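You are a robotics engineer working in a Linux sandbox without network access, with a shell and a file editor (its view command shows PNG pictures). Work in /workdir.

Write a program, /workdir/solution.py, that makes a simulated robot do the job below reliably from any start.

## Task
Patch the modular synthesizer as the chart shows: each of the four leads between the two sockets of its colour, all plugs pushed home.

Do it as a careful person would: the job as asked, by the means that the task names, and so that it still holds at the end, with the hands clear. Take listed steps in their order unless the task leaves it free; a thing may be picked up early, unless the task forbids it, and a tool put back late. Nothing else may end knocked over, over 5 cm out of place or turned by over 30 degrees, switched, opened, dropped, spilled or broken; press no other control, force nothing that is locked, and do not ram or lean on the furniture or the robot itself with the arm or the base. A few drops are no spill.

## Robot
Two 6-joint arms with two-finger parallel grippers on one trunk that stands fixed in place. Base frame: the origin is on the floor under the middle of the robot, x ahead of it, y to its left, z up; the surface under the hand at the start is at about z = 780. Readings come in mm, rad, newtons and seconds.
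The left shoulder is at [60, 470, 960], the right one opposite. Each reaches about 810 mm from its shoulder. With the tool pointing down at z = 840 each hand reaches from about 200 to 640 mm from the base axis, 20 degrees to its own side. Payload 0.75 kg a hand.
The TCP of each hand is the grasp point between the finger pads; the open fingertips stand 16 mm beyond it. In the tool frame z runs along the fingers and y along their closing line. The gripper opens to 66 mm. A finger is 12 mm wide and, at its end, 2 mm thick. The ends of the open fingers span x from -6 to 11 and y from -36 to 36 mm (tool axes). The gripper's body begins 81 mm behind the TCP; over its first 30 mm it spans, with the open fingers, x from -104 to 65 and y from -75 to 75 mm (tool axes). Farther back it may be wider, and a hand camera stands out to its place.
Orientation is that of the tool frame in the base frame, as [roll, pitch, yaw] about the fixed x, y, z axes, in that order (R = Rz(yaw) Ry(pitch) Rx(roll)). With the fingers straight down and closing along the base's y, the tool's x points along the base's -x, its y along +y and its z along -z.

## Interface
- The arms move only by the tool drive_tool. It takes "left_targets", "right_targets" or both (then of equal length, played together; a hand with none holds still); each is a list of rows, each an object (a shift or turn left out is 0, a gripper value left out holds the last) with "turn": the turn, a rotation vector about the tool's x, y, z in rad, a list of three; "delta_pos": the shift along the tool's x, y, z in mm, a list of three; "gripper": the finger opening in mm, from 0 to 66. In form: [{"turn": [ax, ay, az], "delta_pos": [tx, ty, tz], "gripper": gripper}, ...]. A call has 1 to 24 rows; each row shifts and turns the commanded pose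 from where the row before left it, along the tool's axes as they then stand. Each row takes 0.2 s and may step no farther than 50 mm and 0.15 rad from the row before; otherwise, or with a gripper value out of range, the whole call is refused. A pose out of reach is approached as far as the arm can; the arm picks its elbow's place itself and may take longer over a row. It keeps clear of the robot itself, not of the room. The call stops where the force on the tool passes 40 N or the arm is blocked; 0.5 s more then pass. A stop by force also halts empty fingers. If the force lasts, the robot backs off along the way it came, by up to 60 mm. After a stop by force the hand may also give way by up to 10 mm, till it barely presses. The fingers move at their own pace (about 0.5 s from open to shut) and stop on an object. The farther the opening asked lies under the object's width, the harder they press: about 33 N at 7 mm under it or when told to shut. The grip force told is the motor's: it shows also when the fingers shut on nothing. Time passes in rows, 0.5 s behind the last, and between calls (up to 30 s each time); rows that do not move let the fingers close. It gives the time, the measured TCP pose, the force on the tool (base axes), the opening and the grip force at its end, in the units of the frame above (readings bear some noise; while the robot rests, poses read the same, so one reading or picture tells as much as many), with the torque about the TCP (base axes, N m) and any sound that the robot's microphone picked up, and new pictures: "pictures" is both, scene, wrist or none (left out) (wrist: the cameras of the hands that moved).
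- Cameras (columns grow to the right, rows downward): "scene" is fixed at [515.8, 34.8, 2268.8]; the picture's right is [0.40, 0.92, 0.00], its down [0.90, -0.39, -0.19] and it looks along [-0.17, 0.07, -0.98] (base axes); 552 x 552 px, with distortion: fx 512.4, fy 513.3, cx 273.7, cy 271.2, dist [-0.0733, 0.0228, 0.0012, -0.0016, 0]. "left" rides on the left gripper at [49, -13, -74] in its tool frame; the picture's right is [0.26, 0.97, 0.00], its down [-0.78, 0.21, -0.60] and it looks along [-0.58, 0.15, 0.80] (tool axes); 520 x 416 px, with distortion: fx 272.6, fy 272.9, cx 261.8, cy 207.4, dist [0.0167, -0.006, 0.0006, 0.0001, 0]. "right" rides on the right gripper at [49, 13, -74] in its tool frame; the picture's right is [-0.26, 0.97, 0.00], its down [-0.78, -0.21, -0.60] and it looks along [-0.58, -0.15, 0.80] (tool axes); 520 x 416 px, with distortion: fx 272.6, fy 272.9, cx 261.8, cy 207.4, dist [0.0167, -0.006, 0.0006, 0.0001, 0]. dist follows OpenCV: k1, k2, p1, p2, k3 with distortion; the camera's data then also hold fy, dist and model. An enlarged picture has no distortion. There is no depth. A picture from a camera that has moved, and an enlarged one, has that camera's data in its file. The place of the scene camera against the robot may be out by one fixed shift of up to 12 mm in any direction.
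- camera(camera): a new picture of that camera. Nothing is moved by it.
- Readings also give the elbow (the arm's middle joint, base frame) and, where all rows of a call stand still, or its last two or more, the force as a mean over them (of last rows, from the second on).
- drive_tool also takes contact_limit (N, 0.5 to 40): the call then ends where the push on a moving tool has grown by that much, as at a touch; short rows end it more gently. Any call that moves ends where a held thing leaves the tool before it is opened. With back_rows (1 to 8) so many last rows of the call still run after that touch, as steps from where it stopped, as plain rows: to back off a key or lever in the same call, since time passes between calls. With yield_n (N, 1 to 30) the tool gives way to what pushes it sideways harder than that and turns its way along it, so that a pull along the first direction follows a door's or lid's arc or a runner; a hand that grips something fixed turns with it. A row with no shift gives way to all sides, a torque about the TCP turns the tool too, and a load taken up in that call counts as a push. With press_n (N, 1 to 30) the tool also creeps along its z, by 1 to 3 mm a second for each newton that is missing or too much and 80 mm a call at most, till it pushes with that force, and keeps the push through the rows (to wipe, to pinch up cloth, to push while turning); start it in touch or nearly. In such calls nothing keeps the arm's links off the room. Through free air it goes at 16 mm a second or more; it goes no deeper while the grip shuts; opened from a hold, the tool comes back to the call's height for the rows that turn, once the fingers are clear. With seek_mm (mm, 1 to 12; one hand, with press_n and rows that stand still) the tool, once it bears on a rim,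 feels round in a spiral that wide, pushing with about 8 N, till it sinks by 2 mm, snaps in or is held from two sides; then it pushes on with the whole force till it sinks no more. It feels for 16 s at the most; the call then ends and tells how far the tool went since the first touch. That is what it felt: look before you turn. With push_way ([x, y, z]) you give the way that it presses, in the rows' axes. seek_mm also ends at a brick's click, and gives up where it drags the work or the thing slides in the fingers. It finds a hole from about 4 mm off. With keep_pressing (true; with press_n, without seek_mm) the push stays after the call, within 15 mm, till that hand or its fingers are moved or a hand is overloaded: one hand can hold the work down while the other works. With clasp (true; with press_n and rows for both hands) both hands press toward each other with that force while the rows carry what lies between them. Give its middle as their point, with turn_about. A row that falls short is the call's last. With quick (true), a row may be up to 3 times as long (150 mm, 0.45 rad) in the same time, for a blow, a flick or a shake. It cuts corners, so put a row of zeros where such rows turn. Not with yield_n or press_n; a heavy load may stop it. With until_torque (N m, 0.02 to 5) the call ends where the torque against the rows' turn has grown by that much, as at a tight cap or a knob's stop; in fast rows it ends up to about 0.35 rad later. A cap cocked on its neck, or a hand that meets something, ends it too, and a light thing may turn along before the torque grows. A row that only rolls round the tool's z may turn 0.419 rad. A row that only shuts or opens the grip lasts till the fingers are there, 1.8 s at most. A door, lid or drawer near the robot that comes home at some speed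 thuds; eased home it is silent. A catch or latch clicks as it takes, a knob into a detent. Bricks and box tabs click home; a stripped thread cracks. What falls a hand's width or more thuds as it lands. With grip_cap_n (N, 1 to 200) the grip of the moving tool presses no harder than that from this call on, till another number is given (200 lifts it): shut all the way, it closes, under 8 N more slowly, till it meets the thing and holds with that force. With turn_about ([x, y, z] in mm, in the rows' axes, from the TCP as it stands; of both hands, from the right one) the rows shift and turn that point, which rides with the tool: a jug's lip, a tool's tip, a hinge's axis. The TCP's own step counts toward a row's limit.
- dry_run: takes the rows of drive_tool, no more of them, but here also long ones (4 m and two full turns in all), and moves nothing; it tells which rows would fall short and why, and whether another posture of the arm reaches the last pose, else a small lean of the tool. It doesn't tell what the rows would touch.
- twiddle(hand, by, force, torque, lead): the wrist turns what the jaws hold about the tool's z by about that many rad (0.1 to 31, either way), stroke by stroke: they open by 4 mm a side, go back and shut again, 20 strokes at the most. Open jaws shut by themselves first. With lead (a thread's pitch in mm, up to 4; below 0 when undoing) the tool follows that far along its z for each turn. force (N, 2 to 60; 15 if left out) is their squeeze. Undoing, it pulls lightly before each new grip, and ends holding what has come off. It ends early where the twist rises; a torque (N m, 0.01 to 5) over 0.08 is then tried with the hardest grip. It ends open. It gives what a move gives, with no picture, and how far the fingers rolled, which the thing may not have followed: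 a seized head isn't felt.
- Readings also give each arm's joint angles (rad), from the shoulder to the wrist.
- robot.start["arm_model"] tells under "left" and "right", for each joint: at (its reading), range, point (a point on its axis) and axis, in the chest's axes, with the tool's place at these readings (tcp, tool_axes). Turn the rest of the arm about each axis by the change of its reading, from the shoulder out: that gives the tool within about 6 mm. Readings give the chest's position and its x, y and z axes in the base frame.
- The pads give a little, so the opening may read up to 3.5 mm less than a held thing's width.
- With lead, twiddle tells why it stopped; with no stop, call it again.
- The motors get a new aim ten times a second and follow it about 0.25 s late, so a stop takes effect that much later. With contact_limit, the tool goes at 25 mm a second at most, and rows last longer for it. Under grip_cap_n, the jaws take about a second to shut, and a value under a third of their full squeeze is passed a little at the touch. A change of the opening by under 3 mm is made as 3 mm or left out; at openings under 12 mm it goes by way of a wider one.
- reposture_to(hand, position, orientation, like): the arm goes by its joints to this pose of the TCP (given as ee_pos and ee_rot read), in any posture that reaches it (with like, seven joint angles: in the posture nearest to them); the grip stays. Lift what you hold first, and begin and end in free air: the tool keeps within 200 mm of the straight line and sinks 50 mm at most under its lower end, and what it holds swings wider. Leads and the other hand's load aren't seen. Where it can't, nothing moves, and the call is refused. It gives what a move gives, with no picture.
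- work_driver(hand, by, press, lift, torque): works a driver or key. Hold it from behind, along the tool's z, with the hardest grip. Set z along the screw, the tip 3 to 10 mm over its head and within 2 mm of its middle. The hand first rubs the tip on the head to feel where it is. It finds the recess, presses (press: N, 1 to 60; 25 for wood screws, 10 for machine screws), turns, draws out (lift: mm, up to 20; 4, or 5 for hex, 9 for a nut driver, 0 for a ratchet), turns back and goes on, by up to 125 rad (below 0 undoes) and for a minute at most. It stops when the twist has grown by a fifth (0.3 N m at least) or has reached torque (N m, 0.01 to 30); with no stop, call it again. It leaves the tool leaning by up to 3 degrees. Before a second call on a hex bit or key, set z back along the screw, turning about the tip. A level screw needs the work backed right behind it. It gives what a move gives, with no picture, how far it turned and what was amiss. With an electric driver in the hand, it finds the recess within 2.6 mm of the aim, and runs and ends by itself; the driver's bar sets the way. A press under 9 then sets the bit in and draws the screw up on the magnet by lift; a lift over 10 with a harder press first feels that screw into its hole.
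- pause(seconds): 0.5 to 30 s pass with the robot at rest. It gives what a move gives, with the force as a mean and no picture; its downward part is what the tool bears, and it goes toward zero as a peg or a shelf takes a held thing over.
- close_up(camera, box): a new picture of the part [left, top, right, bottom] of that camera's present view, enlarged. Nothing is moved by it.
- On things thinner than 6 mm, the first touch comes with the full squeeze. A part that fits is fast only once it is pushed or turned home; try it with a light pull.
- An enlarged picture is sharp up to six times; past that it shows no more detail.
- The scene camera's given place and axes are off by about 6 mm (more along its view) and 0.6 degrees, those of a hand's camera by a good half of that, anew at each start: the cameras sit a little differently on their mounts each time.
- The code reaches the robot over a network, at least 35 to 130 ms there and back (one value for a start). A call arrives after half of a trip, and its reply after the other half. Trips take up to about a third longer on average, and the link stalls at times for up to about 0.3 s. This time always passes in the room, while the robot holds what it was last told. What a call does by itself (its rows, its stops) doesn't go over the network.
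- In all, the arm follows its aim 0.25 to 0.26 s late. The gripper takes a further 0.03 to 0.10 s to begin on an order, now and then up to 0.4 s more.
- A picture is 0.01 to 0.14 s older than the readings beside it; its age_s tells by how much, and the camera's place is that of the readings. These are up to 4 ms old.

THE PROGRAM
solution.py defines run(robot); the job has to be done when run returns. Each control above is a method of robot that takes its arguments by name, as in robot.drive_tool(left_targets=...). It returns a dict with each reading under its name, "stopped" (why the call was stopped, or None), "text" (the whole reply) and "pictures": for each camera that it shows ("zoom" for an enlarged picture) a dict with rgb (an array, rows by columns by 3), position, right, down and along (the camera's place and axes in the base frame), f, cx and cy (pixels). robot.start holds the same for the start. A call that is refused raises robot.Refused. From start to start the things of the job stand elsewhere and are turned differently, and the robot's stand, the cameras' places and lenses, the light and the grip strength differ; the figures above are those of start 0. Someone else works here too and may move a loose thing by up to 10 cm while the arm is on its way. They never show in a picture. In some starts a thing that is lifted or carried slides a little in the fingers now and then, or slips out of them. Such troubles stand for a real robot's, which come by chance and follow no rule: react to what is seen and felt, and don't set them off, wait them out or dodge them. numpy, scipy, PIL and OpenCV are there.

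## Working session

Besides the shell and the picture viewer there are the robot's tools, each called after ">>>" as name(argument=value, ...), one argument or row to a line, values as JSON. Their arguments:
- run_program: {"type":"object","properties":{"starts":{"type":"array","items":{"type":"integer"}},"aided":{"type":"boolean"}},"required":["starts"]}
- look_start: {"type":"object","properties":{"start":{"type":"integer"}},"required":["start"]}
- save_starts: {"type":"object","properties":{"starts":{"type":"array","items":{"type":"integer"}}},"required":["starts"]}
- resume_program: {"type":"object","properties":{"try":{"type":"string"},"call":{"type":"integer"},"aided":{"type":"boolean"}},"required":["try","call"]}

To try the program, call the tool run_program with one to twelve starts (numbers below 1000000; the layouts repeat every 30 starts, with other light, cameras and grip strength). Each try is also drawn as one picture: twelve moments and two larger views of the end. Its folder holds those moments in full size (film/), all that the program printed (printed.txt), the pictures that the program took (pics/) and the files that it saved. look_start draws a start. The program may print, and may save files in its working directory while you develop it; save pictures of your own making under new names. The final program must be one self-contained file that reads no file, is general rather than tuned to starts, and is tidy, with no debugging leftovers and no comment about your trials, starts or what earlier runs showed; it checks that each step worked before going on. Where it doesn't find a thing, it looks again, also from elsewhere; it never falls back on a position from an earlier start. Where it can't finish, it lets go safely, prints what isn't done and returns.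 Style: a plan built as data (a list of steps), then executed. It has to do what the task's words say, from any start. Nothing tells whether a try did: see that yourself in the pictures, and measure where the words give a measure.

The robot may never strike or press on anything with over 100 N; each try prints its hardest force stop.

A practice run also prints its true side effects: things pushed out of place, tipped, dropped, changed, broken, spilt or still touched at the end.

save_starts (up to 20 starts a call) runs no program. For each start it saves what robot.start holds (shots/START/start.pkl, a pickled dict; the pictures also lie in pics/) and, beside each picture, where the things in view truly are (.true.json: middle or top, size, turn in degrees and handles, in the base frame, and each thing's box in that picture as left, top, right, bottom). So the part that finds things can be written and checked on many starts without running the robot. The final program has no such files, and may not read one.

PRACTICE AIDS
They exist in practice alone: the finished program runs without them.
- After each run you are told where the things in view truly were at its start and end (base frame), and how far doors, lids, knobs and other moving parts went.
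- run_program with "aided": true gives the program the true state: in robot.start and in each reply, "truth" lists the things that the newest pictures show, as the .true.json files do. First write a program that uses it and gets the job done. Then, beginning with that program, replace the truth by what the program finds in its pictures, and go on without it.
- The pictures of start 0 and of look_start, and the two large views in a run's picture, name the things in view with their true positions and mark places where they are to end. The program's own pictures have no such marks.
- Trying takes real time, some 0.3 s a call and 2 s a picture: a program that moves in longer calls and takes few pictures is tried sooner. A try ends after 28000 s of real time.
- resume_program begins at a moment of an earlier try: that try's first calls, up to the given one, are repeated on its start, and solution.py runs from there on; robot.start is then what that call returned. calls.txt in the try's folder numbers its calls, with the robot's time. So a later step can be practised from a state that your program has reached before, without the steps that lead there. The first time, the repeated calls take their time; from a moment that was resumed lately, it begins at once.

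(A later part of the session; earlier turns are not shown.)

```bash
cd /workdir; cat src/g_job.py
```

```text
# ---------------------------------------------------------------- the steps of the job

class Job:
    def __init__(self, robot):
        self.refused = robot.Refused
        self.hands = [Hand(robot, "left"), Hand(robot, "right")]
        self.scene = Camera(robot, "scene")
        self.panel, self.chart = Panel(), Chart()
        self.room = Room(self.panel, self.chart)
        self.planner = Planner(self.room, self.hands)
        self.pairs = None
        # For each filled socket, how far from home its plug was last seen to be.
        self.heights = {}
        self.attempts = Counter()
        self.carried = None

    def look(self, hand, target=None, width=0, doubt=1.5):
        view = hand.look(target, width)
        view.fingers, view.doubt = [(each.tool, each.opening) for each in self.hands], doubt
        return view

    def travel(self, hand, end, held=None, grip=None, pace=40, heights=None):
        hand.follow(self.planner.way_to(hand, end, held, pace, heights), grip)

    def park(self, *hands):
        for hand in hands or self.hands:
            if np.abs(hand.joints - PARKED).max() > 0.1:
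                if self.room.from_gear is None:
                    hand.go(PARKED)
                else:
                    self.travel(hand, PARKED)

    # -- finding things

    def find_panel(self):
        wide = self.scene.look()
        score, self.panel.pose = self.panel.search(wide)
        views = [self.scene.look(place(self.panel.pose, (u, 0, 0)), 210) for u in (-75, 75)]
        if score < 0.6 or self.panel.locate(views, doubt=(15, 15, 15, 0.002, 0.002, 0.05)) < 20:
            raise Trouble("the synthesizer is not to be seen")
        self.scene.pose = views[0].pose
        self.panel.learn(views)

    def read_chart(self):
        wide = self.scene.look()
        self.chart.search(wide)
        self.room.survey(wide)
        view = self.scene.look(self.chart.pose[:3, 3], 460)
        self.chart.search(view, near=True)
        self.pairs = self.chart.read(view)
        if self.pairs is None:
            raise Trouble("the chart cannot be read")

    def survey(self):
        """Looks at the desk anew, since things on it may have been moved."""
        self.park()
        wide = self.scene.look()
        for _ in range(2):
            view = self.scene.look(self.panel.pose[:3, 3], 360)
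            if self.panel.locate([view], 12, doubt=(15, 15, 0.01, 1e-5, 1e-5, 0.05)) >= 20:
                break
            _, self.panel.pose = self.panel.search(wide)
        else:
            raise Trouble("the synthesizer is not to be seen")
        found = self.scene.pose @ inverse(view.pose) @ self.panel.pose
        if np.abs(gap(self.panel.pose, found) * (1, 1, 0, 0, 0, 150)).max() > 1:
            self.panel.pose = found
        if self.chart.search(wide, near=True) < 0.7:
            self.chart.search(wide)
        self.room.survey(wide)

    def sight_panel(self, hand, views, reach):
        count = self.panel.locate(views, reach)
        if count >= 15:
            hand.learn(views[0].pose)
        return count >= 15

    def calibrate(self, side):
        """Fits a hand's model to views of the panel from several sides."""
        hand = self.hands[side == "right"]
        target = place(self.panel.pose, (-90 * hand.sign, -10, 0))
        ways = [slope(0, 1.5)] + [slope(hand.sign * azimuth, dip) for azimuth in (-1.7, -0.85, 0, 0.85) for dip in (1.3, 0.85)]
        options = [q for way in ways for q in hand.viewpoints(target, way, 230)
                   if self.planner.roominess(shifted(hand.chain.forward(q)[0], -40 * UP), 66) > 1]
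        tried = []
        while len(hand.sightings) < 4:
            if len(tried) == min(9, len(options)):
                raise Trouble(f"the {hand.side} hand's camera does not find the panel")
            tried.append(max(options, key=lambda q: min((np.linalg.norm((q - old)[3:] * (1, 1.5, 0.7)) for old in tried), default=0)))
            self.travel(hand, tried[-1])
            self.sight_panel(hand, [hand.look()], 18 if hand.sightings else 28)
        self.park()

    def close_views(self, target, count, width=200, dips=(0.95, 1.15), distances=(270, 330, 400), but=None):
        """Views of a place from different sides, one by one, first by the nearer hand."""
        used = []
        for hand in sorted(self.hands, key=lambda hand: np.linalg.norm(target - hand.chain.shoulder)):
            ahead, other = bearing(target - hand.chain.shoulder), self.planner.other(hand)
            ways = [slope(ahead + turn, dip) for dip in dips for turn in (0.7, -0.7, 1.4, -1.4, 0.35, -0.35, 0, 2.2, -2.2)]
            for post in self.planner.lookouts(hand, target, ways, distances, but):
                if all(angle_between(post.way, way) > 0.4 for way in used) and self.planner.unhindered([post], other.body(PARKED)):
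                    self.park(other)
                    self.travel(hand, post.joints, grip=50)
                    used.append(post.way)
                    yield hand, self.look(hand, target, width)
                    if len(used) == count:
                        return

    def sightlines(self, view, colour, near):
        """For each patch in a view that looks like a loose plug of the colour, the points where that plug may be."""
        eye, found = view.pose[:3, 3], []
        for pixel in blobs(view, colour, near):
            ray = view.ray(pixel)
            line = eye + np.outer((DESK + np.arange(3, 130, 1.5) - eye[2]) / ray[2], ray)
            taken = [np.linalg.norm(line - standing(self.panel.socket(socket), -PIN).middle, axis=1).min() < 8
                     for socket, its in self.room.filled.items() if its == colour]
            on_chart = from_box(place(inverse(self.chart.pose), line), (*-self.chart.HALF, 0), (*self.chart.HALF, 0)).min() < 2
            if any(taken) or on_chart or np.linalg.norm(line[0] - self.panel.pose[:3, 3]) > 480:
                continue
            line = line[self.room.from_known(line) > 2]
            if len(line):
                _, (share,) = Plug.guess([view], colour, line[:1]).fit([view], colour)
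                found.append((share - 0.3 * (self.room.lookup(self.room.from_gear, line[0]) < 0), line))
        return [line for share, line in sorted(found, key=lambda option: -option[0]) if share > 0.35]

    def overviews(self, colour):
        """Views in which to seek a lead, from above and then from the hands: (view, the place it is aimed at)."""
        side = np.sign(np.mean([SOCKETS[socket][0] for socket in self.pairs[colour]]))
        spots = [place(self.panel.pose, (u * side, -20, -40)) for u in (220, 0, -220)]
        for spot in spots:
            self.park()
            yield self.scene.look(spot, 480), spot
        for spot in spots:
            for _, view in self.close_views(spot + 50 * UP, 3, 480):
                yield view, spot

    def is_seated(self, plug):
        return any(np.linalg.norm((plug.middle - self.panel.socket(socket)) * (1, 1, 0.25)) < 10 and plug.way[2] < -0.9
                   for socket in self.room.filled)

    def find_plugs(self, colour, count, thorough):
        """Up to so many loose plugs of the colour that lie together."""
        tried = []
        for overview, spot in itertools.islice(self.overviews(colour), None if thorough else 2):
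            lines = self.sightlines(overview, colour, spot)
            for line in lines[:3]:
                if any(np.linalg.norm(line - old, axis=1).min() < 12 for old in tried):
                    continue
                near = [line] + [other for other in lines if 0 < np.linalg.norm(other[0] - line[0]) < 150][:count - 1]
                tried += [other[0] for other in near]
                views, plugs = [overview], []
                width = 170 + np.linalg.norm(near[-1][0] - line[0])
                for _, view in self.close_views((line[0] + near[-1][0]) / 2 + 10 * UP, 4, width):
                    views.append(view)
                    fits = [Plug.find(views, colour, other) for other in near] if len(views) > 2 else []
                    plugs = [plug for plug, shares in fits if sum(share > 0.6 for share in shares) >= 3 and not self.is_seated(plug)]
                    if len(plugs) == len(near) or fits and max(max(shares[1:]) for _, shares in fits) < 0.45:
                        break
                if plugs:
                    return plugs[:1] if np.linalg.norm(plugs[-1].middle - plugs[0].middle) < 9 else plugs
        return []

    def trace_cords(self, colour, plug):
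        """The cord of a plug, and the points of the other leads' cords that start from sockets."""
        self.park()
        target = plug.middle + 20 * UP
        views = [self.scene.look(target, 560)] + [view for _, view in self.close_views(target, 4, 560, distances=(400, 330, 270))]
        if len(views) < 3:
            raise Trouble(f"the {colour} cord cannot be seen from enough sides")
        others = [trace(views, its, standing(self.panel.socket(socket), -PIN), self.room.solid)
                  for its, socket in {its: socket for socket, its in self.room.filled.items() if its != colour}.items()]
        return trace(views, colour, plug, self.room.solid), np.vstack([np.empty((0, 3)), *others])

    @staticmethod
    def cord_handles(cord, others, anchored):
        """Handles on a traced cord, near its loose plug: at its far end if the trace began at an anchored plug."""
        along = np.arange(len(cord)) * CORD_STEP
        behind = LENGTH - MIDDLE + (CORD - along if anchored else along)
        return [Handle(Plug(cord[k], (cord[k + 2] - cord[k - 2]) * (1 if anchored else -1)), behind[k], None,
                       np.vstack([others, cord[abs(along - along[k]) > 45]]))
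                for k in range(2, len(cord) - 3, 3) if 40 < behind[k] < 175]

    # -- taking a plug and pushing it in

    def follow_plug(self, hand, plug, colour):
        """Where a plug under the hand now is: the hand may have shoved its cord."""
        if abs(plug.way @ unit(plug.middle - (hand.tool @ hand.mount)[:3, 3])) > 0.78:
            return plug  # seen from its end, it cannot be placed any better
        views = [self.look(hand, plug.middle, 120, doubt=0.3)]
        seen, (share,) = plug.fit(views, colour, doubt=(1.5, 0.04))
        if share < 0.65:
            moved = plug.search(views, colour, 0, [(10, 0, 0), (0, 10, 0)], [0.2 * UP, 0.12 * np.cross(UP, plug.way)])
            moved, (better,) = moved.fit(views, colour, doubt=(3, 0.1), ties=[(0, UP, 0.7)])
            if better > share + 0.15:
                seen, share = moved, better
        if share < 0.4:
            raise Trouble(f"the {colour} plug is no longer where it was")
        return seen

    def grip(self, grasp, colour):
        """Shuts the fingers on the plug; returns where it then is in the hand."""
        hand, plug = grasp.hand, grasp.plug
        by_cord = grasp.handle is not None and grasp.handle.behind > 0

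        def over(height):
            T = tool_for(grasp.held, grasp.under, plug, grasp.approach)
            q = hand.chain.solve(shifted(T, height * rising(T)), grasp.pick)
            if q is None or self.planner.roominess(shifted(T, max(4, height) * rising(T))) < 0.1:
                raise Trouble(f"the {colour} plug is out of reach")
            return q

        def followed():
            return plug if by_cord else self.follow_plug(hand, plug, colour)

        self.park(self.planner.other(hand))
        self.travel(hand, over(35), grip=APART)
        hand.go(over(18), pace=15)
        plug = followed()
        hand.go(over(6), pace=10)
        for _ in range(3):
            T = hand.chain.forward(over(-0.5))[0]
            for _ in range(4):
                hand.edge(T, FINGER_END * UP, push=1)
                if np.linalg.norm(gap(hand.tool, T)[:3]) < 1.5:
                    break
            before, plug = plug, followed()
            if np.linalg.norm(plug.middle - before.middle) < 2.5:
                break
        hand.send([hand.aims] * 5, grip=0)
        if not by_cord:
            self.check_grip(hand)
        held = plug.moved(inverse(hand.tool))
        return Plug(held.middle * (1, 0, 1), held.way * (1, 0, 1))

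    def take(self, grasp, colour):
        """Picks the lead up; returns where its plug, or the piece of cord, then is in the hand."""
        hand, held = grasp.hand, self.grip(grasp, colour)
        self.carried = (hand, held, shifted(hand.tool, 2 * UP), hand.joints)
        hand.move_by(35 * rising(hand.tool), pace=15)
        if hand.opening < 0.7:
            raise Trouble(f"the {colour} lead is not in the fingers")
        return held

    def lay_down(self, hand, held, T, near, heights=None):
        """Brings the tool to a pose, in a posture near the given one, and lets go. What it holds comes down trailing."""
        trailing = 0 if heights is None else 25 * (T[:3, :3] @ held.way) * (1, 1, 0)
        above, down = (hand.chain.solve(shifted(T, step), near) for step in (30 * UP + trailing, 0))
        if above is None or down is None:
            raise Trouble("the place for the plug is out of reach")
        self.travel(hand, above, held, pace=25, heights=heights)
        hand.go(down, pace=10)
        hand.rest(grip=APART)
        self.carried = None
        hand.move_by(35 * rising(hand.tool), pace=15)

    def shift(self, colour, socket, plugs, anchor, whim):
        """Lays a loose plug where it is better to be had, taking it by its cord if need be; tells whether it could."""
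        start = standing(anchor, -PIN) if anchor is not None else plugs[0]
        places = self.planner.resting_places(start.middle, socket, anchor)
        grasp = self.planner.shift([Handle(plug, 0, fellow_of(plug, plugs)) for plug in plugs], places, anchor, whim)
        if grasp is None or grasp.cost > 7 + whim:
            cord, others = self.trace_cords(colour, start)
            if np.linalg.norm(cord - standing(self.panel.socket(socket), -PIN).middle, axis=1).min() < 5:
                self.room.filled[socket] = colour
                return True
            by_cord = self.planner.shift(self.cord_handles(cord, others, anchor is not None), places, anchor, whim)
            grasp = min(filter(None, (grasp, by_cord)), key=cost_of, default=None)
        if grasp is None:
            return False
        end, behind, heights = grasp.hand.chain.forward(grasp.end)[0], grasp.handle.behind, None
        if behind:
            # High enough for the hanging plug to clear the case, if the cord allows that.
            heights = [85 + 0.8 * behind]
            if anchor is not None:
                across = max(np.linalg.norm((point - anchor)[:2]) for point in (grasp.plug.middle, place(end, grasp.held.middle)))
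                heights = [min(heights[0], start.at(LENGTH)[2] - DESK + np.sqrt(max(0, (CORD - behind - 10) ** 2 - (across + 20) ** 2)))]
        self.lay_down(grasp.hand, self.take(grasp, colour), end, grasp.end, heights)
        return True

    @staticmethod
    def check_grip(hand):
        if not 6.5 < hand.opening < 12.5:
            raise Trouble("the plug is not in the fingers")

    def measure(self, hand, held, colour, socket):
        """Where the held plug is (tool axes), as both hands' cameras see it against the panel, and how surely."""
        views, mouth = [], self.panel.socket(socket)
        for looking in (self.planner.other(hand), hand):
            target = held.moved(hand.tool).at(PIN)
            pair = [self.look(looking, mouth, 260), self.look(looking, target, 90, doubt=0.15)]
            if not self.sight_panel(looking, pair, 8):
                pair[1].doubt = 1
            views.append(pair[1])
        x, y, z = hand.tool[:3, :3].T
        plug = Plug(held.middle * (1, 0, 1), held.way * (1, 0, 1)).moved(hand.tool)
        between_pads = [(MIDDLE + offset, y, 0.7) for offset in (-50, 50)]
        fits = [plug.fit(views, colour, (4, 0.15), between_pads)]
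        if fits[0][1][0] < 0.7:
            fits.append(plug.search(views, colour, MIDDLE, [4 * x, 4 * z], [0.2 * y]).fit(views, colour, (4, 0.15), between_pads))
        seen, shares = max(fits, key=lambda fit: fit[1][0])
        return seen.moved(inverse(hand.tool)), shares[0] - 0.2 * (views[0].doubt == 1)

    def watch(self, grasp, held, colour, socket):
        """Brings the other hand to where it best makes out the held plug; returns that plug."""
        watcher, left, tried = self.planner.other(grasp.hand), list(grasp.posts), []
        while left and len(tried) < 4:
            post = next((post for post in left if all(angle_between(post.way, old.way) > 0.3 for *_, old in tried)), left[0])
            left = [other for other in left if angle_between(post.way, other.way) > 0.1]
            self.travel(watcher, post.joints, grip=60)
            tried.append((*self.measure(grasp.hand, held, colour, socket), post))
            if tried[-1][1] > 0.6:
                break
        seen, share, best = max(tried, key=lambda sight: sight[1])
        if share < 0.38:
            raise Trouble("the plug in the fingers cannot be made out")
        if best is not post:
            self.travel(watcher, best.joints)
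        return seen

    def insert(self, grasp, held, colour, socket):
        hand, mouth = grasp.hand, self.panel.socket(socket)
        approach = hand.chain.forward(grasp.end)[0][:3, :3] @ grasp.under

        def at(height, aim=mouth):
            return tool_for(held, grasp.under, standing(aim, height), approach)

        def over(height):
            q = hand.chain.solve(at(height), grasp.end)
            if q is None or self.planner.roominess(at(-PIN), LOOSE, but=socket) < 0.2:
                raise Trouble("the plug sits badly in the fingers")
            return q

        def tip():
            return place(hand.tool, held.at(0)) - mouth

        def sinks(aim):
            """Lowers the pin at an aim, and rubs it round where it meets the rim."""
            stalls = 0
            for _ in range(16):
                off, height = np.linalg.norm((mouth + tip() - aim)[:2]), tip()[2]
                if height < -3 or stalls == 2:
                    break
                lower = height - 2.5 if height > 4 or height < -1.5 or off < 0.9 else max(height - 1, 1.5)
                hand.edge(at(lower, aim), held.at(0), push=0 if height > 0.5 else 2 if height > -1.5 else 4)
                stalls = stalls + 1 if height < 0.5 and tip()[2] > height - 0.3 else 0
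            for turn in range(7):
                if tip()[2] > -3:
                    hand.edge(at(tip()[2] - 2, aim + 1.8 * heading(turn)), held.at(0), push=2)
            return tip()[2] < -3

        self.travel(hand, over(50), held, pace=30)
        self.check_grip(hand)
        hand.feel()
        hand.go(over(HOVER), held.at(0), pace=10)
        held = self.watch(grasp, held, colour, socket)
        for turn, radius in enumerate((0, 0, 1.6, 1.6, 1.6)):
            hand.go(over(9), held.at(0), pace=10)
            seen, share = self.measure(hand, held, colour, socket)
            held = seen if share > 0.55 else held
            if sinks(mouth + radius * heading(2.1 * turn)) and self.push_home(hand, held, colour, socket):
                return
            hand.rest()
            for _ in range(3):
                if tip()[2] < 2:
                    hand.edge(at(tip()[2] + 6, mouth + tip() * (1, 1, 0)), held.at(0))
        raise Trouble("the pin does not find the socket")

    def push_home(self, hand, held, colour, socket):
        """Pushes a plug harder and harder till it snaps, and lets go of it; tells whether it went in rather than jammed."""
        tip, mouth = held.at(0), self.panel.socket(socket)
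        upright = tool_for(held, (0, 1, 0), standing(place(hand.tool, tip) * (1, 1, 0), 0), hand.tool[:3, 1])
        for push in (5, 7, 9, 11, 13, 15, 18, 21, 24, 27):
            text = hand.edge(shifted(upright, (place(hand.tool, tip)[2] - 1) * UP), tip, push, gain=1)
            depth = (mouth - place(hand.tool, tip))[2]
            if depth > 6.3:
                self.carried, self.room.filled[socket] = None, colour
            elif push >= 9 and self.carried:
                return False
            if "snap" in text or depth > PIN + 1.5:
                break
        hand.send([hand.aims] * 2)
        hand.rest()
        self.let_go(hand)
        self.park(self.planner.other(hand), hand)
        self.check_plugs([socket], 2 if "snap" in text else 5)
        return True

    def let_go(self, hand):
        """Opens a hand and draws it back the way it points, out from between the cords."""
        hand.rest(grip=LOOSE)
        for back, pace in ((25, 10), (60, 25)):
            step = -back * hand.tool[:3, 2]
            if self.planner.roominess(shifted(hand.tool, step), LOOSE) > 0.3:
                hand.move_by(step, pace)

    def height_in(self, hand, colour, socket):
        """How far a plug in the socket is from home, or infinity if the hand's camera shows none there."""
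        home = standing(self.panel.socket(socket), -PIN)
        pair = [self.look(hand, home.at(PIN), 260), self.look(hand, home.middle, 90, doubt=0.2)]
        if not self.panel.locate(pair, 10):
            return np.inf
        upright = [(MIDDLE, way, 0.3) for way in np.eye(3)[:2]]
        plug = Plug.likeliest(pair[1:], colour, home.middle + np.outer(np.arange(13), UP), np.tile(home.way, (13, 1)))
        seen, (share,) = plug.fit(pair[1:], colour, (3, 0.03), upright)
        return seen.middle[2] - home.middle[2] if share > 0.55 else np.inf

    def check_plugs(self, sockets, sides):
        """Measures how far the plugs in the sockets are from home. A view in which something hides a plug's foot makes it
        seem proud, so it is looked at from up to so many sides, and the least counts."""
        for socket in sockets:
            self.heights[socket] = np.inf
        for socket in sockets:
            views = self.close_views(self.panel.socket(socket) + 14 * UP, sides, dips=(0.65, 0.85), but=socket)
            while not self.is_home(socket) and (hand := next(views, [None])[0]):
                for other in sockets:
                    if not self.is_home(other) and hand.sees(self.panel.socket(other), 430):
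                        self.heights[other] = min(self.heights[other], self.height_in(hand, self.room.filled[other], other))

    def plug_in(self, colour, socket):
        """Puts a loose plug of the colour into the socket. One that lies badly is first laid elsewhere."""
        whim = min(self.attempts[socket], 2)
        self.attempts[socket] += 1
        anchor = next((self.panel.socket(other) for other, its in self.room.filled.items() if its == colour), None)
        for bearable in (6 if whim < 2 else 0, 6, 9, np.inf):
            if socket in self.room.filled:
                return
            self.survey()
            plugs = self.find_plugs(colour, 2 if anchor is None else 1, thorough=anchor is None or whim == 2)
            if not plugs and anchor is None:
                raise Trouble(f"no {colour} plug is to be seen")
            grasp = self.planner.grasp(plugs, socket, anchor is None, whim)
            cost = np.inf if grasp is None else grasp.cost - whim
            if cost <= bearable or not self.shift(colour, socket, plugs, anchor, whim):
                break
        if grasp is None:
            raise Trouble(f"the {colour} plug cannot be taken as it lies")
        self.insert(grasp, self.take(grasp, colour), colour, socket)

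    def reseat(self, colour, socket):
        """Pushes home a plug that stands proud in its socket."""
        self.survey()
        del self.room.filled[socket]
        try:
            grasp = self.planner.grasp([standing(self.panel.socket(socket), self.heights[socket] - PIN)], socket, False, 1)
            if grasp is None:
                raise Trouble(f"the plug in {socket} cannot be taken")
            self.push_home(grasp.hand, self.grip(grasp, colour), colour, socket)
        finally:
            self.room.filled[socket] = colour

    def inspect(self):
        """Looks at every plug that was put in. One that no view shows counts as out."""
        self.survey()
        self.check_plugs(list(self.room.filled), 6)
        self.room.filled = {socket: colour for socket, colour in self.room.filled.items() if self.heights[socket] < np.inf}
        self.park()

    def is_home(self, socket):
        return self.heights.get(socket, np.inf) < 1.2

    def plan(self):
        """The steps that are left."""
        return ([("reseat", colour, socket) for socket, colour in self.room.filled.items() if not self.is_home(socket)]
                + [("plug_in", colour, socket) for colour, socket in self.planner.order(self.pairs)])

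    def recover(self):
        """After trouble: lays a held plug back where it came from, and parks both hands."""
        carried, self.carried = self.carried, None
        if carried and carried[0].opening > 0.7:
            self.park(self.planner.other(carried[0]))
            carried[0].move_by(25 * UP, pace=10)
            self.lay_down(*carried)
        for hand in self.hands:
            if hand.opening < LOOSE - 3:
                self.let_go(hand)
        self.park()


# ---------------------------------------------------------------- the plan

PREPARATION = [("park",), ("find_panel",), ("read_chart",), ("calibrate", "left"), ("calibrate", "right")]
TRIES, ROUNDS = 4, 3


def attempt(job, step):
    """Runs a step, given as the name of one of the job's methods and its arguments; tells whether it worked."""
    try:
        getattr(job, step[0])(*step[1:])
        return True
    except (Trouble, job.refused) as trouble:
        print(f"{' '.join(step)}: {trouble}")
        return False


def carry_out(job, plan):
    """Runs the steps in turn, each a few times if need be; tells whether all of them worked."""
    worked = []
    for step in plan:
        for _ in range(TRIES):
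            done = attempt(job, step)
            if done:
                break
            any(attempt(job, ("recover",)) for _ in range(TRIES))
        worked.append(done)
    return all(worked)


def run(robot):
    job = Job(robot)
    if not all(carry_out(job, [step]) for step in PREPARATION):
        print("Not done: no lead is patched.")
        return
    for _ in range(ROUNDS):
        plan = job.plan()
        if plan:
            carry_out(job, plan + [("inspect",)])
    missing = [f"{colour} plug in {socket}" for colour, pair in job.pairs.items() for socket in pair if not job.is_home(socket)]
    print("Not done: " + ", ".join(missing) if missing else "All four leads are patched, and all plugs were seen to be home.")
```

```bash
cd /workdir; cat src/a_geom.py src/b_panel.py
```

```text
import copy
import functools
import itertools
import math
from collections import Counter, namedtuple

import cv2
import numpy as np
from scipy.optimize import least_squares
from scipy.spatial import cKDTree
from scipy.spatial.transform import Rotation

# All lengths are in mm. Poses are 4 x 4 matrices.
UP = np.array([0.0, 0.0, 1.0])


# ---------------------------------------------------------------- geometry

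def unit(v):
    v = np.asarray(v, float)
    return v / np.linalg.norm(v, axis=-1, keepdims=True)


def pose(rotation=None, position=(0, 0, 0)):
    T = np.eye(4)
    if rotation is not None:
        T[:3, :3] = rotation
    T[:3, 3] = position
    return T


def spin(vector):
    return cv2.Rodrigues(np.asarray(vector, float))[0]


def spin_of(rotation):
    return Rotation.from_matrix(rotation).as_rotvec()


def inverse(T):
    return pose(T[:3, :3].T, -T[:3, :3].T @ T[:3, 3])


def place(T, points):
    return np.asarray(points, float) @ T[:3, :3].T + T[:3, 3]


def shifted(T, by):
    return pose(T[:3, :3], T[:3, 3] + by)


def nudged(T, step):
    """T moved by a shift (step[:3]) and a turn about its own origin (step[3:]), in world axes."""
    return pose(spin(step[3:]) @ T[:3, :3], T[:3, 3] + step[:3])


def gap(A, B):
    """The step that takes pose A to pose B."""
    return np.r_[B[:3, 3] - A[:3, 3], spin_of(B[:3, :3] @ A[:3, :3].T)]


def axes(z, x):
    z = unit(z)
    x = unit(np.asarray(x, float) - z * np.dot(x, z))
    return np.stack([x, np.cross(z, x), z], 1)


def heading(angle):
    return np.array([np.cos(angle), np.sin(angle), 0.0])


def slope(azimuth, dip):
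    return heading(azimuth) * np.cos(dip) - UP * np.sin(dip)


def bearing(way):
    return np.arctan2(way[1], way[0])


def angle_between(a, b):
    return float(np.arccos(np.clip(np.dot(unit(a), unit(b)), -1, 1)))


class View:
    """A picture, its lens and the pose of its camera."""

    def __init__(self, picture):
        self.rgb = np.ascontiguousarray(picture["rgb"])
        self.focal = np.array([picture["f"], picture.get("fy", picture["f"])], float)
        self.centre = np.array([picture["cx"], picture["cy"]], float)
        self.dist = np.array(picture.get("dist", np.zeros(5)), float)
        self.size = np.array(self.rgb.shape[1::-1])
        self.pose = pose(axes(picture["along"], picture["right"]), picture["position"])
        # How far things may seem shifted in this view, and how far a fit found them to be.
        self.doubt, self.offset = 1.5, np.zeros(3)
        # The tools' poses and openings at the time, where fingers may hide something.
        self.fingers = []

    def project(self, points, camera=None):
        q = place(inverse(self.pose if camera is None else camera), points)
        depth = np.maximum(q[..., 2], 1.0)
        x, y = np.clip(q[..., 0] / depth, -3, 3), np.clip(q[..., 1] / depth, -3, 3)
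        k1, k2, p1, p2, _ = self.dist
        r2 = np.minimum(x * x + y * y, 2.0)
        s = 1 + r2 * (k1 + k2 * r2)
        flat = np.stack([x * s + 2 * p1 * x * y + p2 * (r2 + 2 * x * x),
                         y * s + 2 * p2 * x * y + p1 * (r2 + 2 * y * y)], -1)
        return np.where(q[..., 2:] > 1.0, flat * self.focal + self.centre, -1e4)

    def ray(self, pixels):
        matrix = np.array([[self.focal[0], 0, self.centre[0]], [0, self.focal[1], self.centre[1]], [0, 0, 1]])
        flat = cv2.undistortPoints(np.asarray(pixels, float).reshape(-1, 1, 2), matrix, self.dist).reshape(np.shape(pixels))
        return unit(np.insert(flat, 2, 1, axis=-1)) @ self.pose[:3, :3].T

    def holds(self, pixels, margin=0):
        return np.all((pixels >= margin) & (pixels <= self.size - 1 - margin), -1)

    def sample(self, image, pixels):
        pixels = np.asarray(pixels, np.float32)
        return cv2.remap(image, pixels[..., 0], pixels[..., 1], cv2.INTER_LINEAR, borderMode=cv2.BORDER_REPLICATE)

    def flatten(self, image, frame, us, vs):
        """The image as it lies on the xy plane of a frame, and which part of that is in view."""
        u, v = np.meshgrid(us, vs)
        pixels = self.project(place(frame, np.stack([u, v, 0 * u], -1)))
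        return self.sample(image, pixels), self.holds(pixels)

    def search(self, image, face, step, frames, reach):
        """Where a flat face, drawn with pixels of a given size, fits best on the planes of the frames: (score, pose)."""
        us, best = np.arange(-reach, reach, step), (-1, None)
        for frame in frames:
            flat, _ = self.flatten(image, frame, us, us)
            _, score, _, (i, j) = cv2.minMaxLoc(cv2.matchTemplate(flat, face, cv2.TM_CCOEFF_NORMED))
            if score > best[0]:
                middle = np.array([us[i], us[j]]) + step * (np.array(face.shape[::-1]) - 1) / 2
                best = (score, frame @ pose(position=(*middle, 0)))
        return best

    def grey(self):
        return cv2.cvtColor(self.rgb, cv2.COLOR_RGB2GRAY).astype(np.float32)


class Chain:
    """The kinematics of one arm, from the model that the robot gives."""

    def __init__(self, model, chest):
        self.moving = [j for j, (low, high) in enumerate(model["range"]) if high > low]
        self.axes = unit(np.array(model["axis"])[self.moving] @ chest[:3, :3].T)
        self.points = place(chest, np.array(model["point"])[self.moving])
        self.rest = np.array(model["at"])[self.moving]
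        self.limits = np.array(model["range"])[self.moving]
        x, _, z = model["tool_axes"]
        self.tool = chest @ pose(axes(z, x), model["tcp"])
        self.shoulder = self.points[1]
        self.wrist = (self.tool[:3, 3] - self.points[4]) @ self.tool[:3, 2]

    def slack(self, q):
        """How far the joints are from the nearest end of their ranges."""
        return np.minimum(q - self.limits[:, 0], self.limits[:, 1] - q).min()

    def forward(self, q):
        """The tool's pose, the Jacobian and a point on each joint's axis."""
        R, t = np.eye(3), np.zeros(3)
        ways, points = np.empty((6, 3)), np.empty((6, 3))
        for j in range(6):
            ways[j], points[j] = R @ self.axes[j], R @ self.points[j] + t
            R = R @ spin(self.axes[j] * (q[j] - self.rest[j]))
            t = points[j] - R @ self.points[j]
        T = pose(R, t) @ self.tool
        return T, np.vstack([np.cross(ways, T[:3, 3] - points).T, ways.T]), points

    def solve(self, target, q):
        """The joint angles nearest to q that reach the target, or None."""
        q = np.array(q, float)
        weight = np.array([1, 1, 1, 200, 200, 200.0])
        for _ in range(40):
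            T, J, _ = self.forward(q)
            miss = gap(T, target) * weight
            if np.abs(miss).max() < 0.02:
                return q
            J = J * weight[:, None]
            step = np.linalg.solve(J.T @ J + 4 * np.eye(6), J.T @ miss)
            q = np.clip(q + step * min(1, 0.4 / np.abs(step).max()), *self.limits.T)
        return None


# ---------------------------------------------------------------- the synthesizer's panel
# Panel axes: x along the row of modules, y toward the knobs, z up; origin in the middle of its face.

DESK = 780.0
MODULE = 59.0
CASE = np.array([162.0, 67.0])
PANEL_HEIGHT = 50.0
SOCKETS = {
    "wobble sine": (-132, -12), "wobble square": (-104, -40),
    "oscillator pitch": (-73, -12), "oscillator out": (-45, -40),
    "filter in": (-14, -12), "filter sweep": (-14, -42), "filter out": (15, -27),
    "envelope gate": (45, -12), "envelope out": (73, -40),
    "output in": (104, -12), "output level": (132, -40),
}
KNOBS = [(MODULE * m, 40.0) for m in range(-2, 3)]
SCREWS = [(MODULE * m + u, v) for m in range(-2, 3) for u in (-23, 23) for v in (-58.5, 58.5)]


def facing_robot(height):
    """Level frames over the middle of the desk, for all the ways in which a thing may face the robot."""
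    return [pose(spin(UP * angle), (430, 0, height)) for angle in np.radians(np.arange(-150, -29, 3))]


class Panel:
    """Where the panel is, what it looks like, and where a camera that sees it must be."""

    SCALE = 3
    PATCH = 16
    US = np.arange(-180, 180.1, 1 / SCALE)
    VS = np.arange(-95, 95.1, 1 / SCALE)

    def __init__(self):
        self.pose = None
        u, v = np.meshgrid(self.US, self.VS)
        self.face = np.full(u.shape, 70, np.float32)
        self.face[(abs(abs(u) - MODULE) < 29) & (abs(v) < 62)] = 210
        for centres, radius, shade in ((SCREWS, 2.1, 155), (SOCKETS.values(), 4.3, 190),
                                       (SOCKETS.values(), 2.2, 25), (KNOBS, 9.5, 40), (KNOBS[::2], 7.0, 220)):
            for a, b in centres:
                self.face[np.hypot(u - a, v - b) < radius] = shade
        self.face = cv2.GaussianBlur(self.face, (0, 0), 1.0)
        self.marks = np.array(SCREWS + list(SOCKETS.values()), float)

    def socket(self, name):
        return place(self.pose, [*SOCKETS[name], 0.5])

    def search(self, view):
        """The best fit of the striped face over the desk in a wide picture: (score, pose)."""
        face = cv2.resize(self.face, None, fx=1 / (3 * self.SCALE), fy=1 / (3 * self.SCALE),
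                          interpolation=cv2.INTER_AREA)[11:-11, 11:-11]
        return view.search(view.grey(), face, 3, facing_robot(DESK + PANEL_HEIGHT), 600)

    def matches(self, view, grey, reach):
        """Marks of the face, and the places on the panel's plane at which the view shows them."""
        flat, inside = view.flatten(grey, self.pose, self.US, self.VS)
        h, r = self.PATCH, int(reach * self.SCALE)
        found = []
        for mark in self.marks:
            i, j = np.round((mark - (self.US[0], self.VS[0])) * self.SCALE).astype(int)
            if not inside[j - r:j + r + 1, i - r:i + r + 1].any():
                continue
            score = cv2.matchTemplate(flat[j - h - r:j + h + r + 1, i - h - r:i + h + r + 1],
                                      self.face[j - h:j + h + 1, i - h:i + h + 1], cv2.TM_CCOEFF_NORMED)
            _, top, _, (a, b) = cv2.minMaxLoc(score)
            ci, cj = i + a - r, j + b - r
            if top < 0.6 or not (0 < a < 2 * r and 0 < b < 2 * r) or not inside[cj - h:cj + h + 1, ci - h:ci + h + 1].all():
                continue
            s = score[b - 1:b + 2, a - 1:a + 2].astype(float)
            twist = (s[0, 0] + s[2, 2] - s[0, 2] - s[2, 0]) / 4
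            curve = np.array([[s[1, 0] + s[1, 2] - 2 * s[1, 1], twist], [twist, s[0, 1] + s[2, 1] - 2 * s[1, 1]]])
            if np.linalg.eigvalsh(curve).max() > -0.002:
                continue
            fine = -np.linalg.solve(curve, [(s[1, 2] - s[1, 0]) / 2, (s[2, 1] - s[0, 1]) / 2])
            found.append((mark, mark + (np.array([a, b]) - r + np.clip(fine, -1, 1)) / self.SCALE))
        return np.array(found).reshape(-1, 2, 2)

    def locate(self, views, reach=20, doubt=(15, 15, 15, 0.08, 0.08, 0.08)):
        """Corrects the pose of the camera that took these views; returns the number of marks that agree, or 0."""
        guess = views[0].pose
        greys = [view.grey() for view in views]
        step, count = np.zeros(6), 0
        for reach in (reach, min(reach, 5), 2):
            pairs = [self.matches(view, grey, reach) for view, grey in zip(views, greys)]
            owner = np.concatenate([np.full(len(p), k) for k, p in enumerate(pairs)])
            pairs = np.concatenate(pairs)
            count = 0
            if len(pairs) < 8:
                break
            _, keep = cv2.findHomography(pairs[:, 0], pairs[:, 1], cv2.RANSAC, 0.4 + 0.05 * reach)
            if keep is None or keep.sum() < 8:
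                break
            keep = keep.ravel() > 0
            points = place(self.pose, np.pad(pairs[keep], ((0, 0), (0, 0), (0, 1))))
            groups = [(view, points[owner[keep] == k, 0], view.project(points[owner[keep] == k, 1]))
                      for k, view in enumerate(views)]

            def misses(x):
                camera = nudged(guess, x)
                return np.concatenate([(v.project(marks, camera) - seen).ravel() / 0.3 for v, marks, seen in groups]
                                      + [x / doubt])

            fit = least_squares(misses, step, loss="soft_l1", x_scale=doubt)
            step = fit.x
            count = int((np.linalg.norm(fit.fun[:-6].reshape(-1, 2), axis=1) < 3).sum())
            for view in views:
                view.pose = nudged(guess, step)
        if count < 8:
            for view in views:
                view.pose = guess
            return 0
        return count

    def learn(self, views):
        """Takes the face, lettering included, from located views, and picks marks on it."""
        total, weight = np.zeros_like(self.face), np.zeros_like(self.face)
        for view in views:
            flat, inside = view.flatten(view.grey(), self.pose, self.US, self.VS)
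            share = cv2.distanceTransform(inside.astype(np.uint8), cv2.DIST_L2, 3).clip(0, 60)
            total += flat * share
            weight += share
        self.face = np.where(weight > 0, total / np.maximum(weight, 1e-6), self.face).astype(np.float32)
        u, v = np.meshgrid(self.US, self.VS)
        allowed = (abs(u) < 142) & (v > -56) & (v < 18) & (weight > 0)
        for a, b in self.marks:
            allowed &= np.hypot(u - a, v - b) > 7
        corners = cv2.goodFeaturesToTrack(self.face, 120, 0.08, 5 * self.SCALE, mask=allowed.astype(np.uint8),
                                          blockSize=5 * self.SCALE)
        self.marks = np.vstack([self.marks, corners.reshape(-1, 2) / self.SCALE + (self.US[0], self.VS[0])])
```

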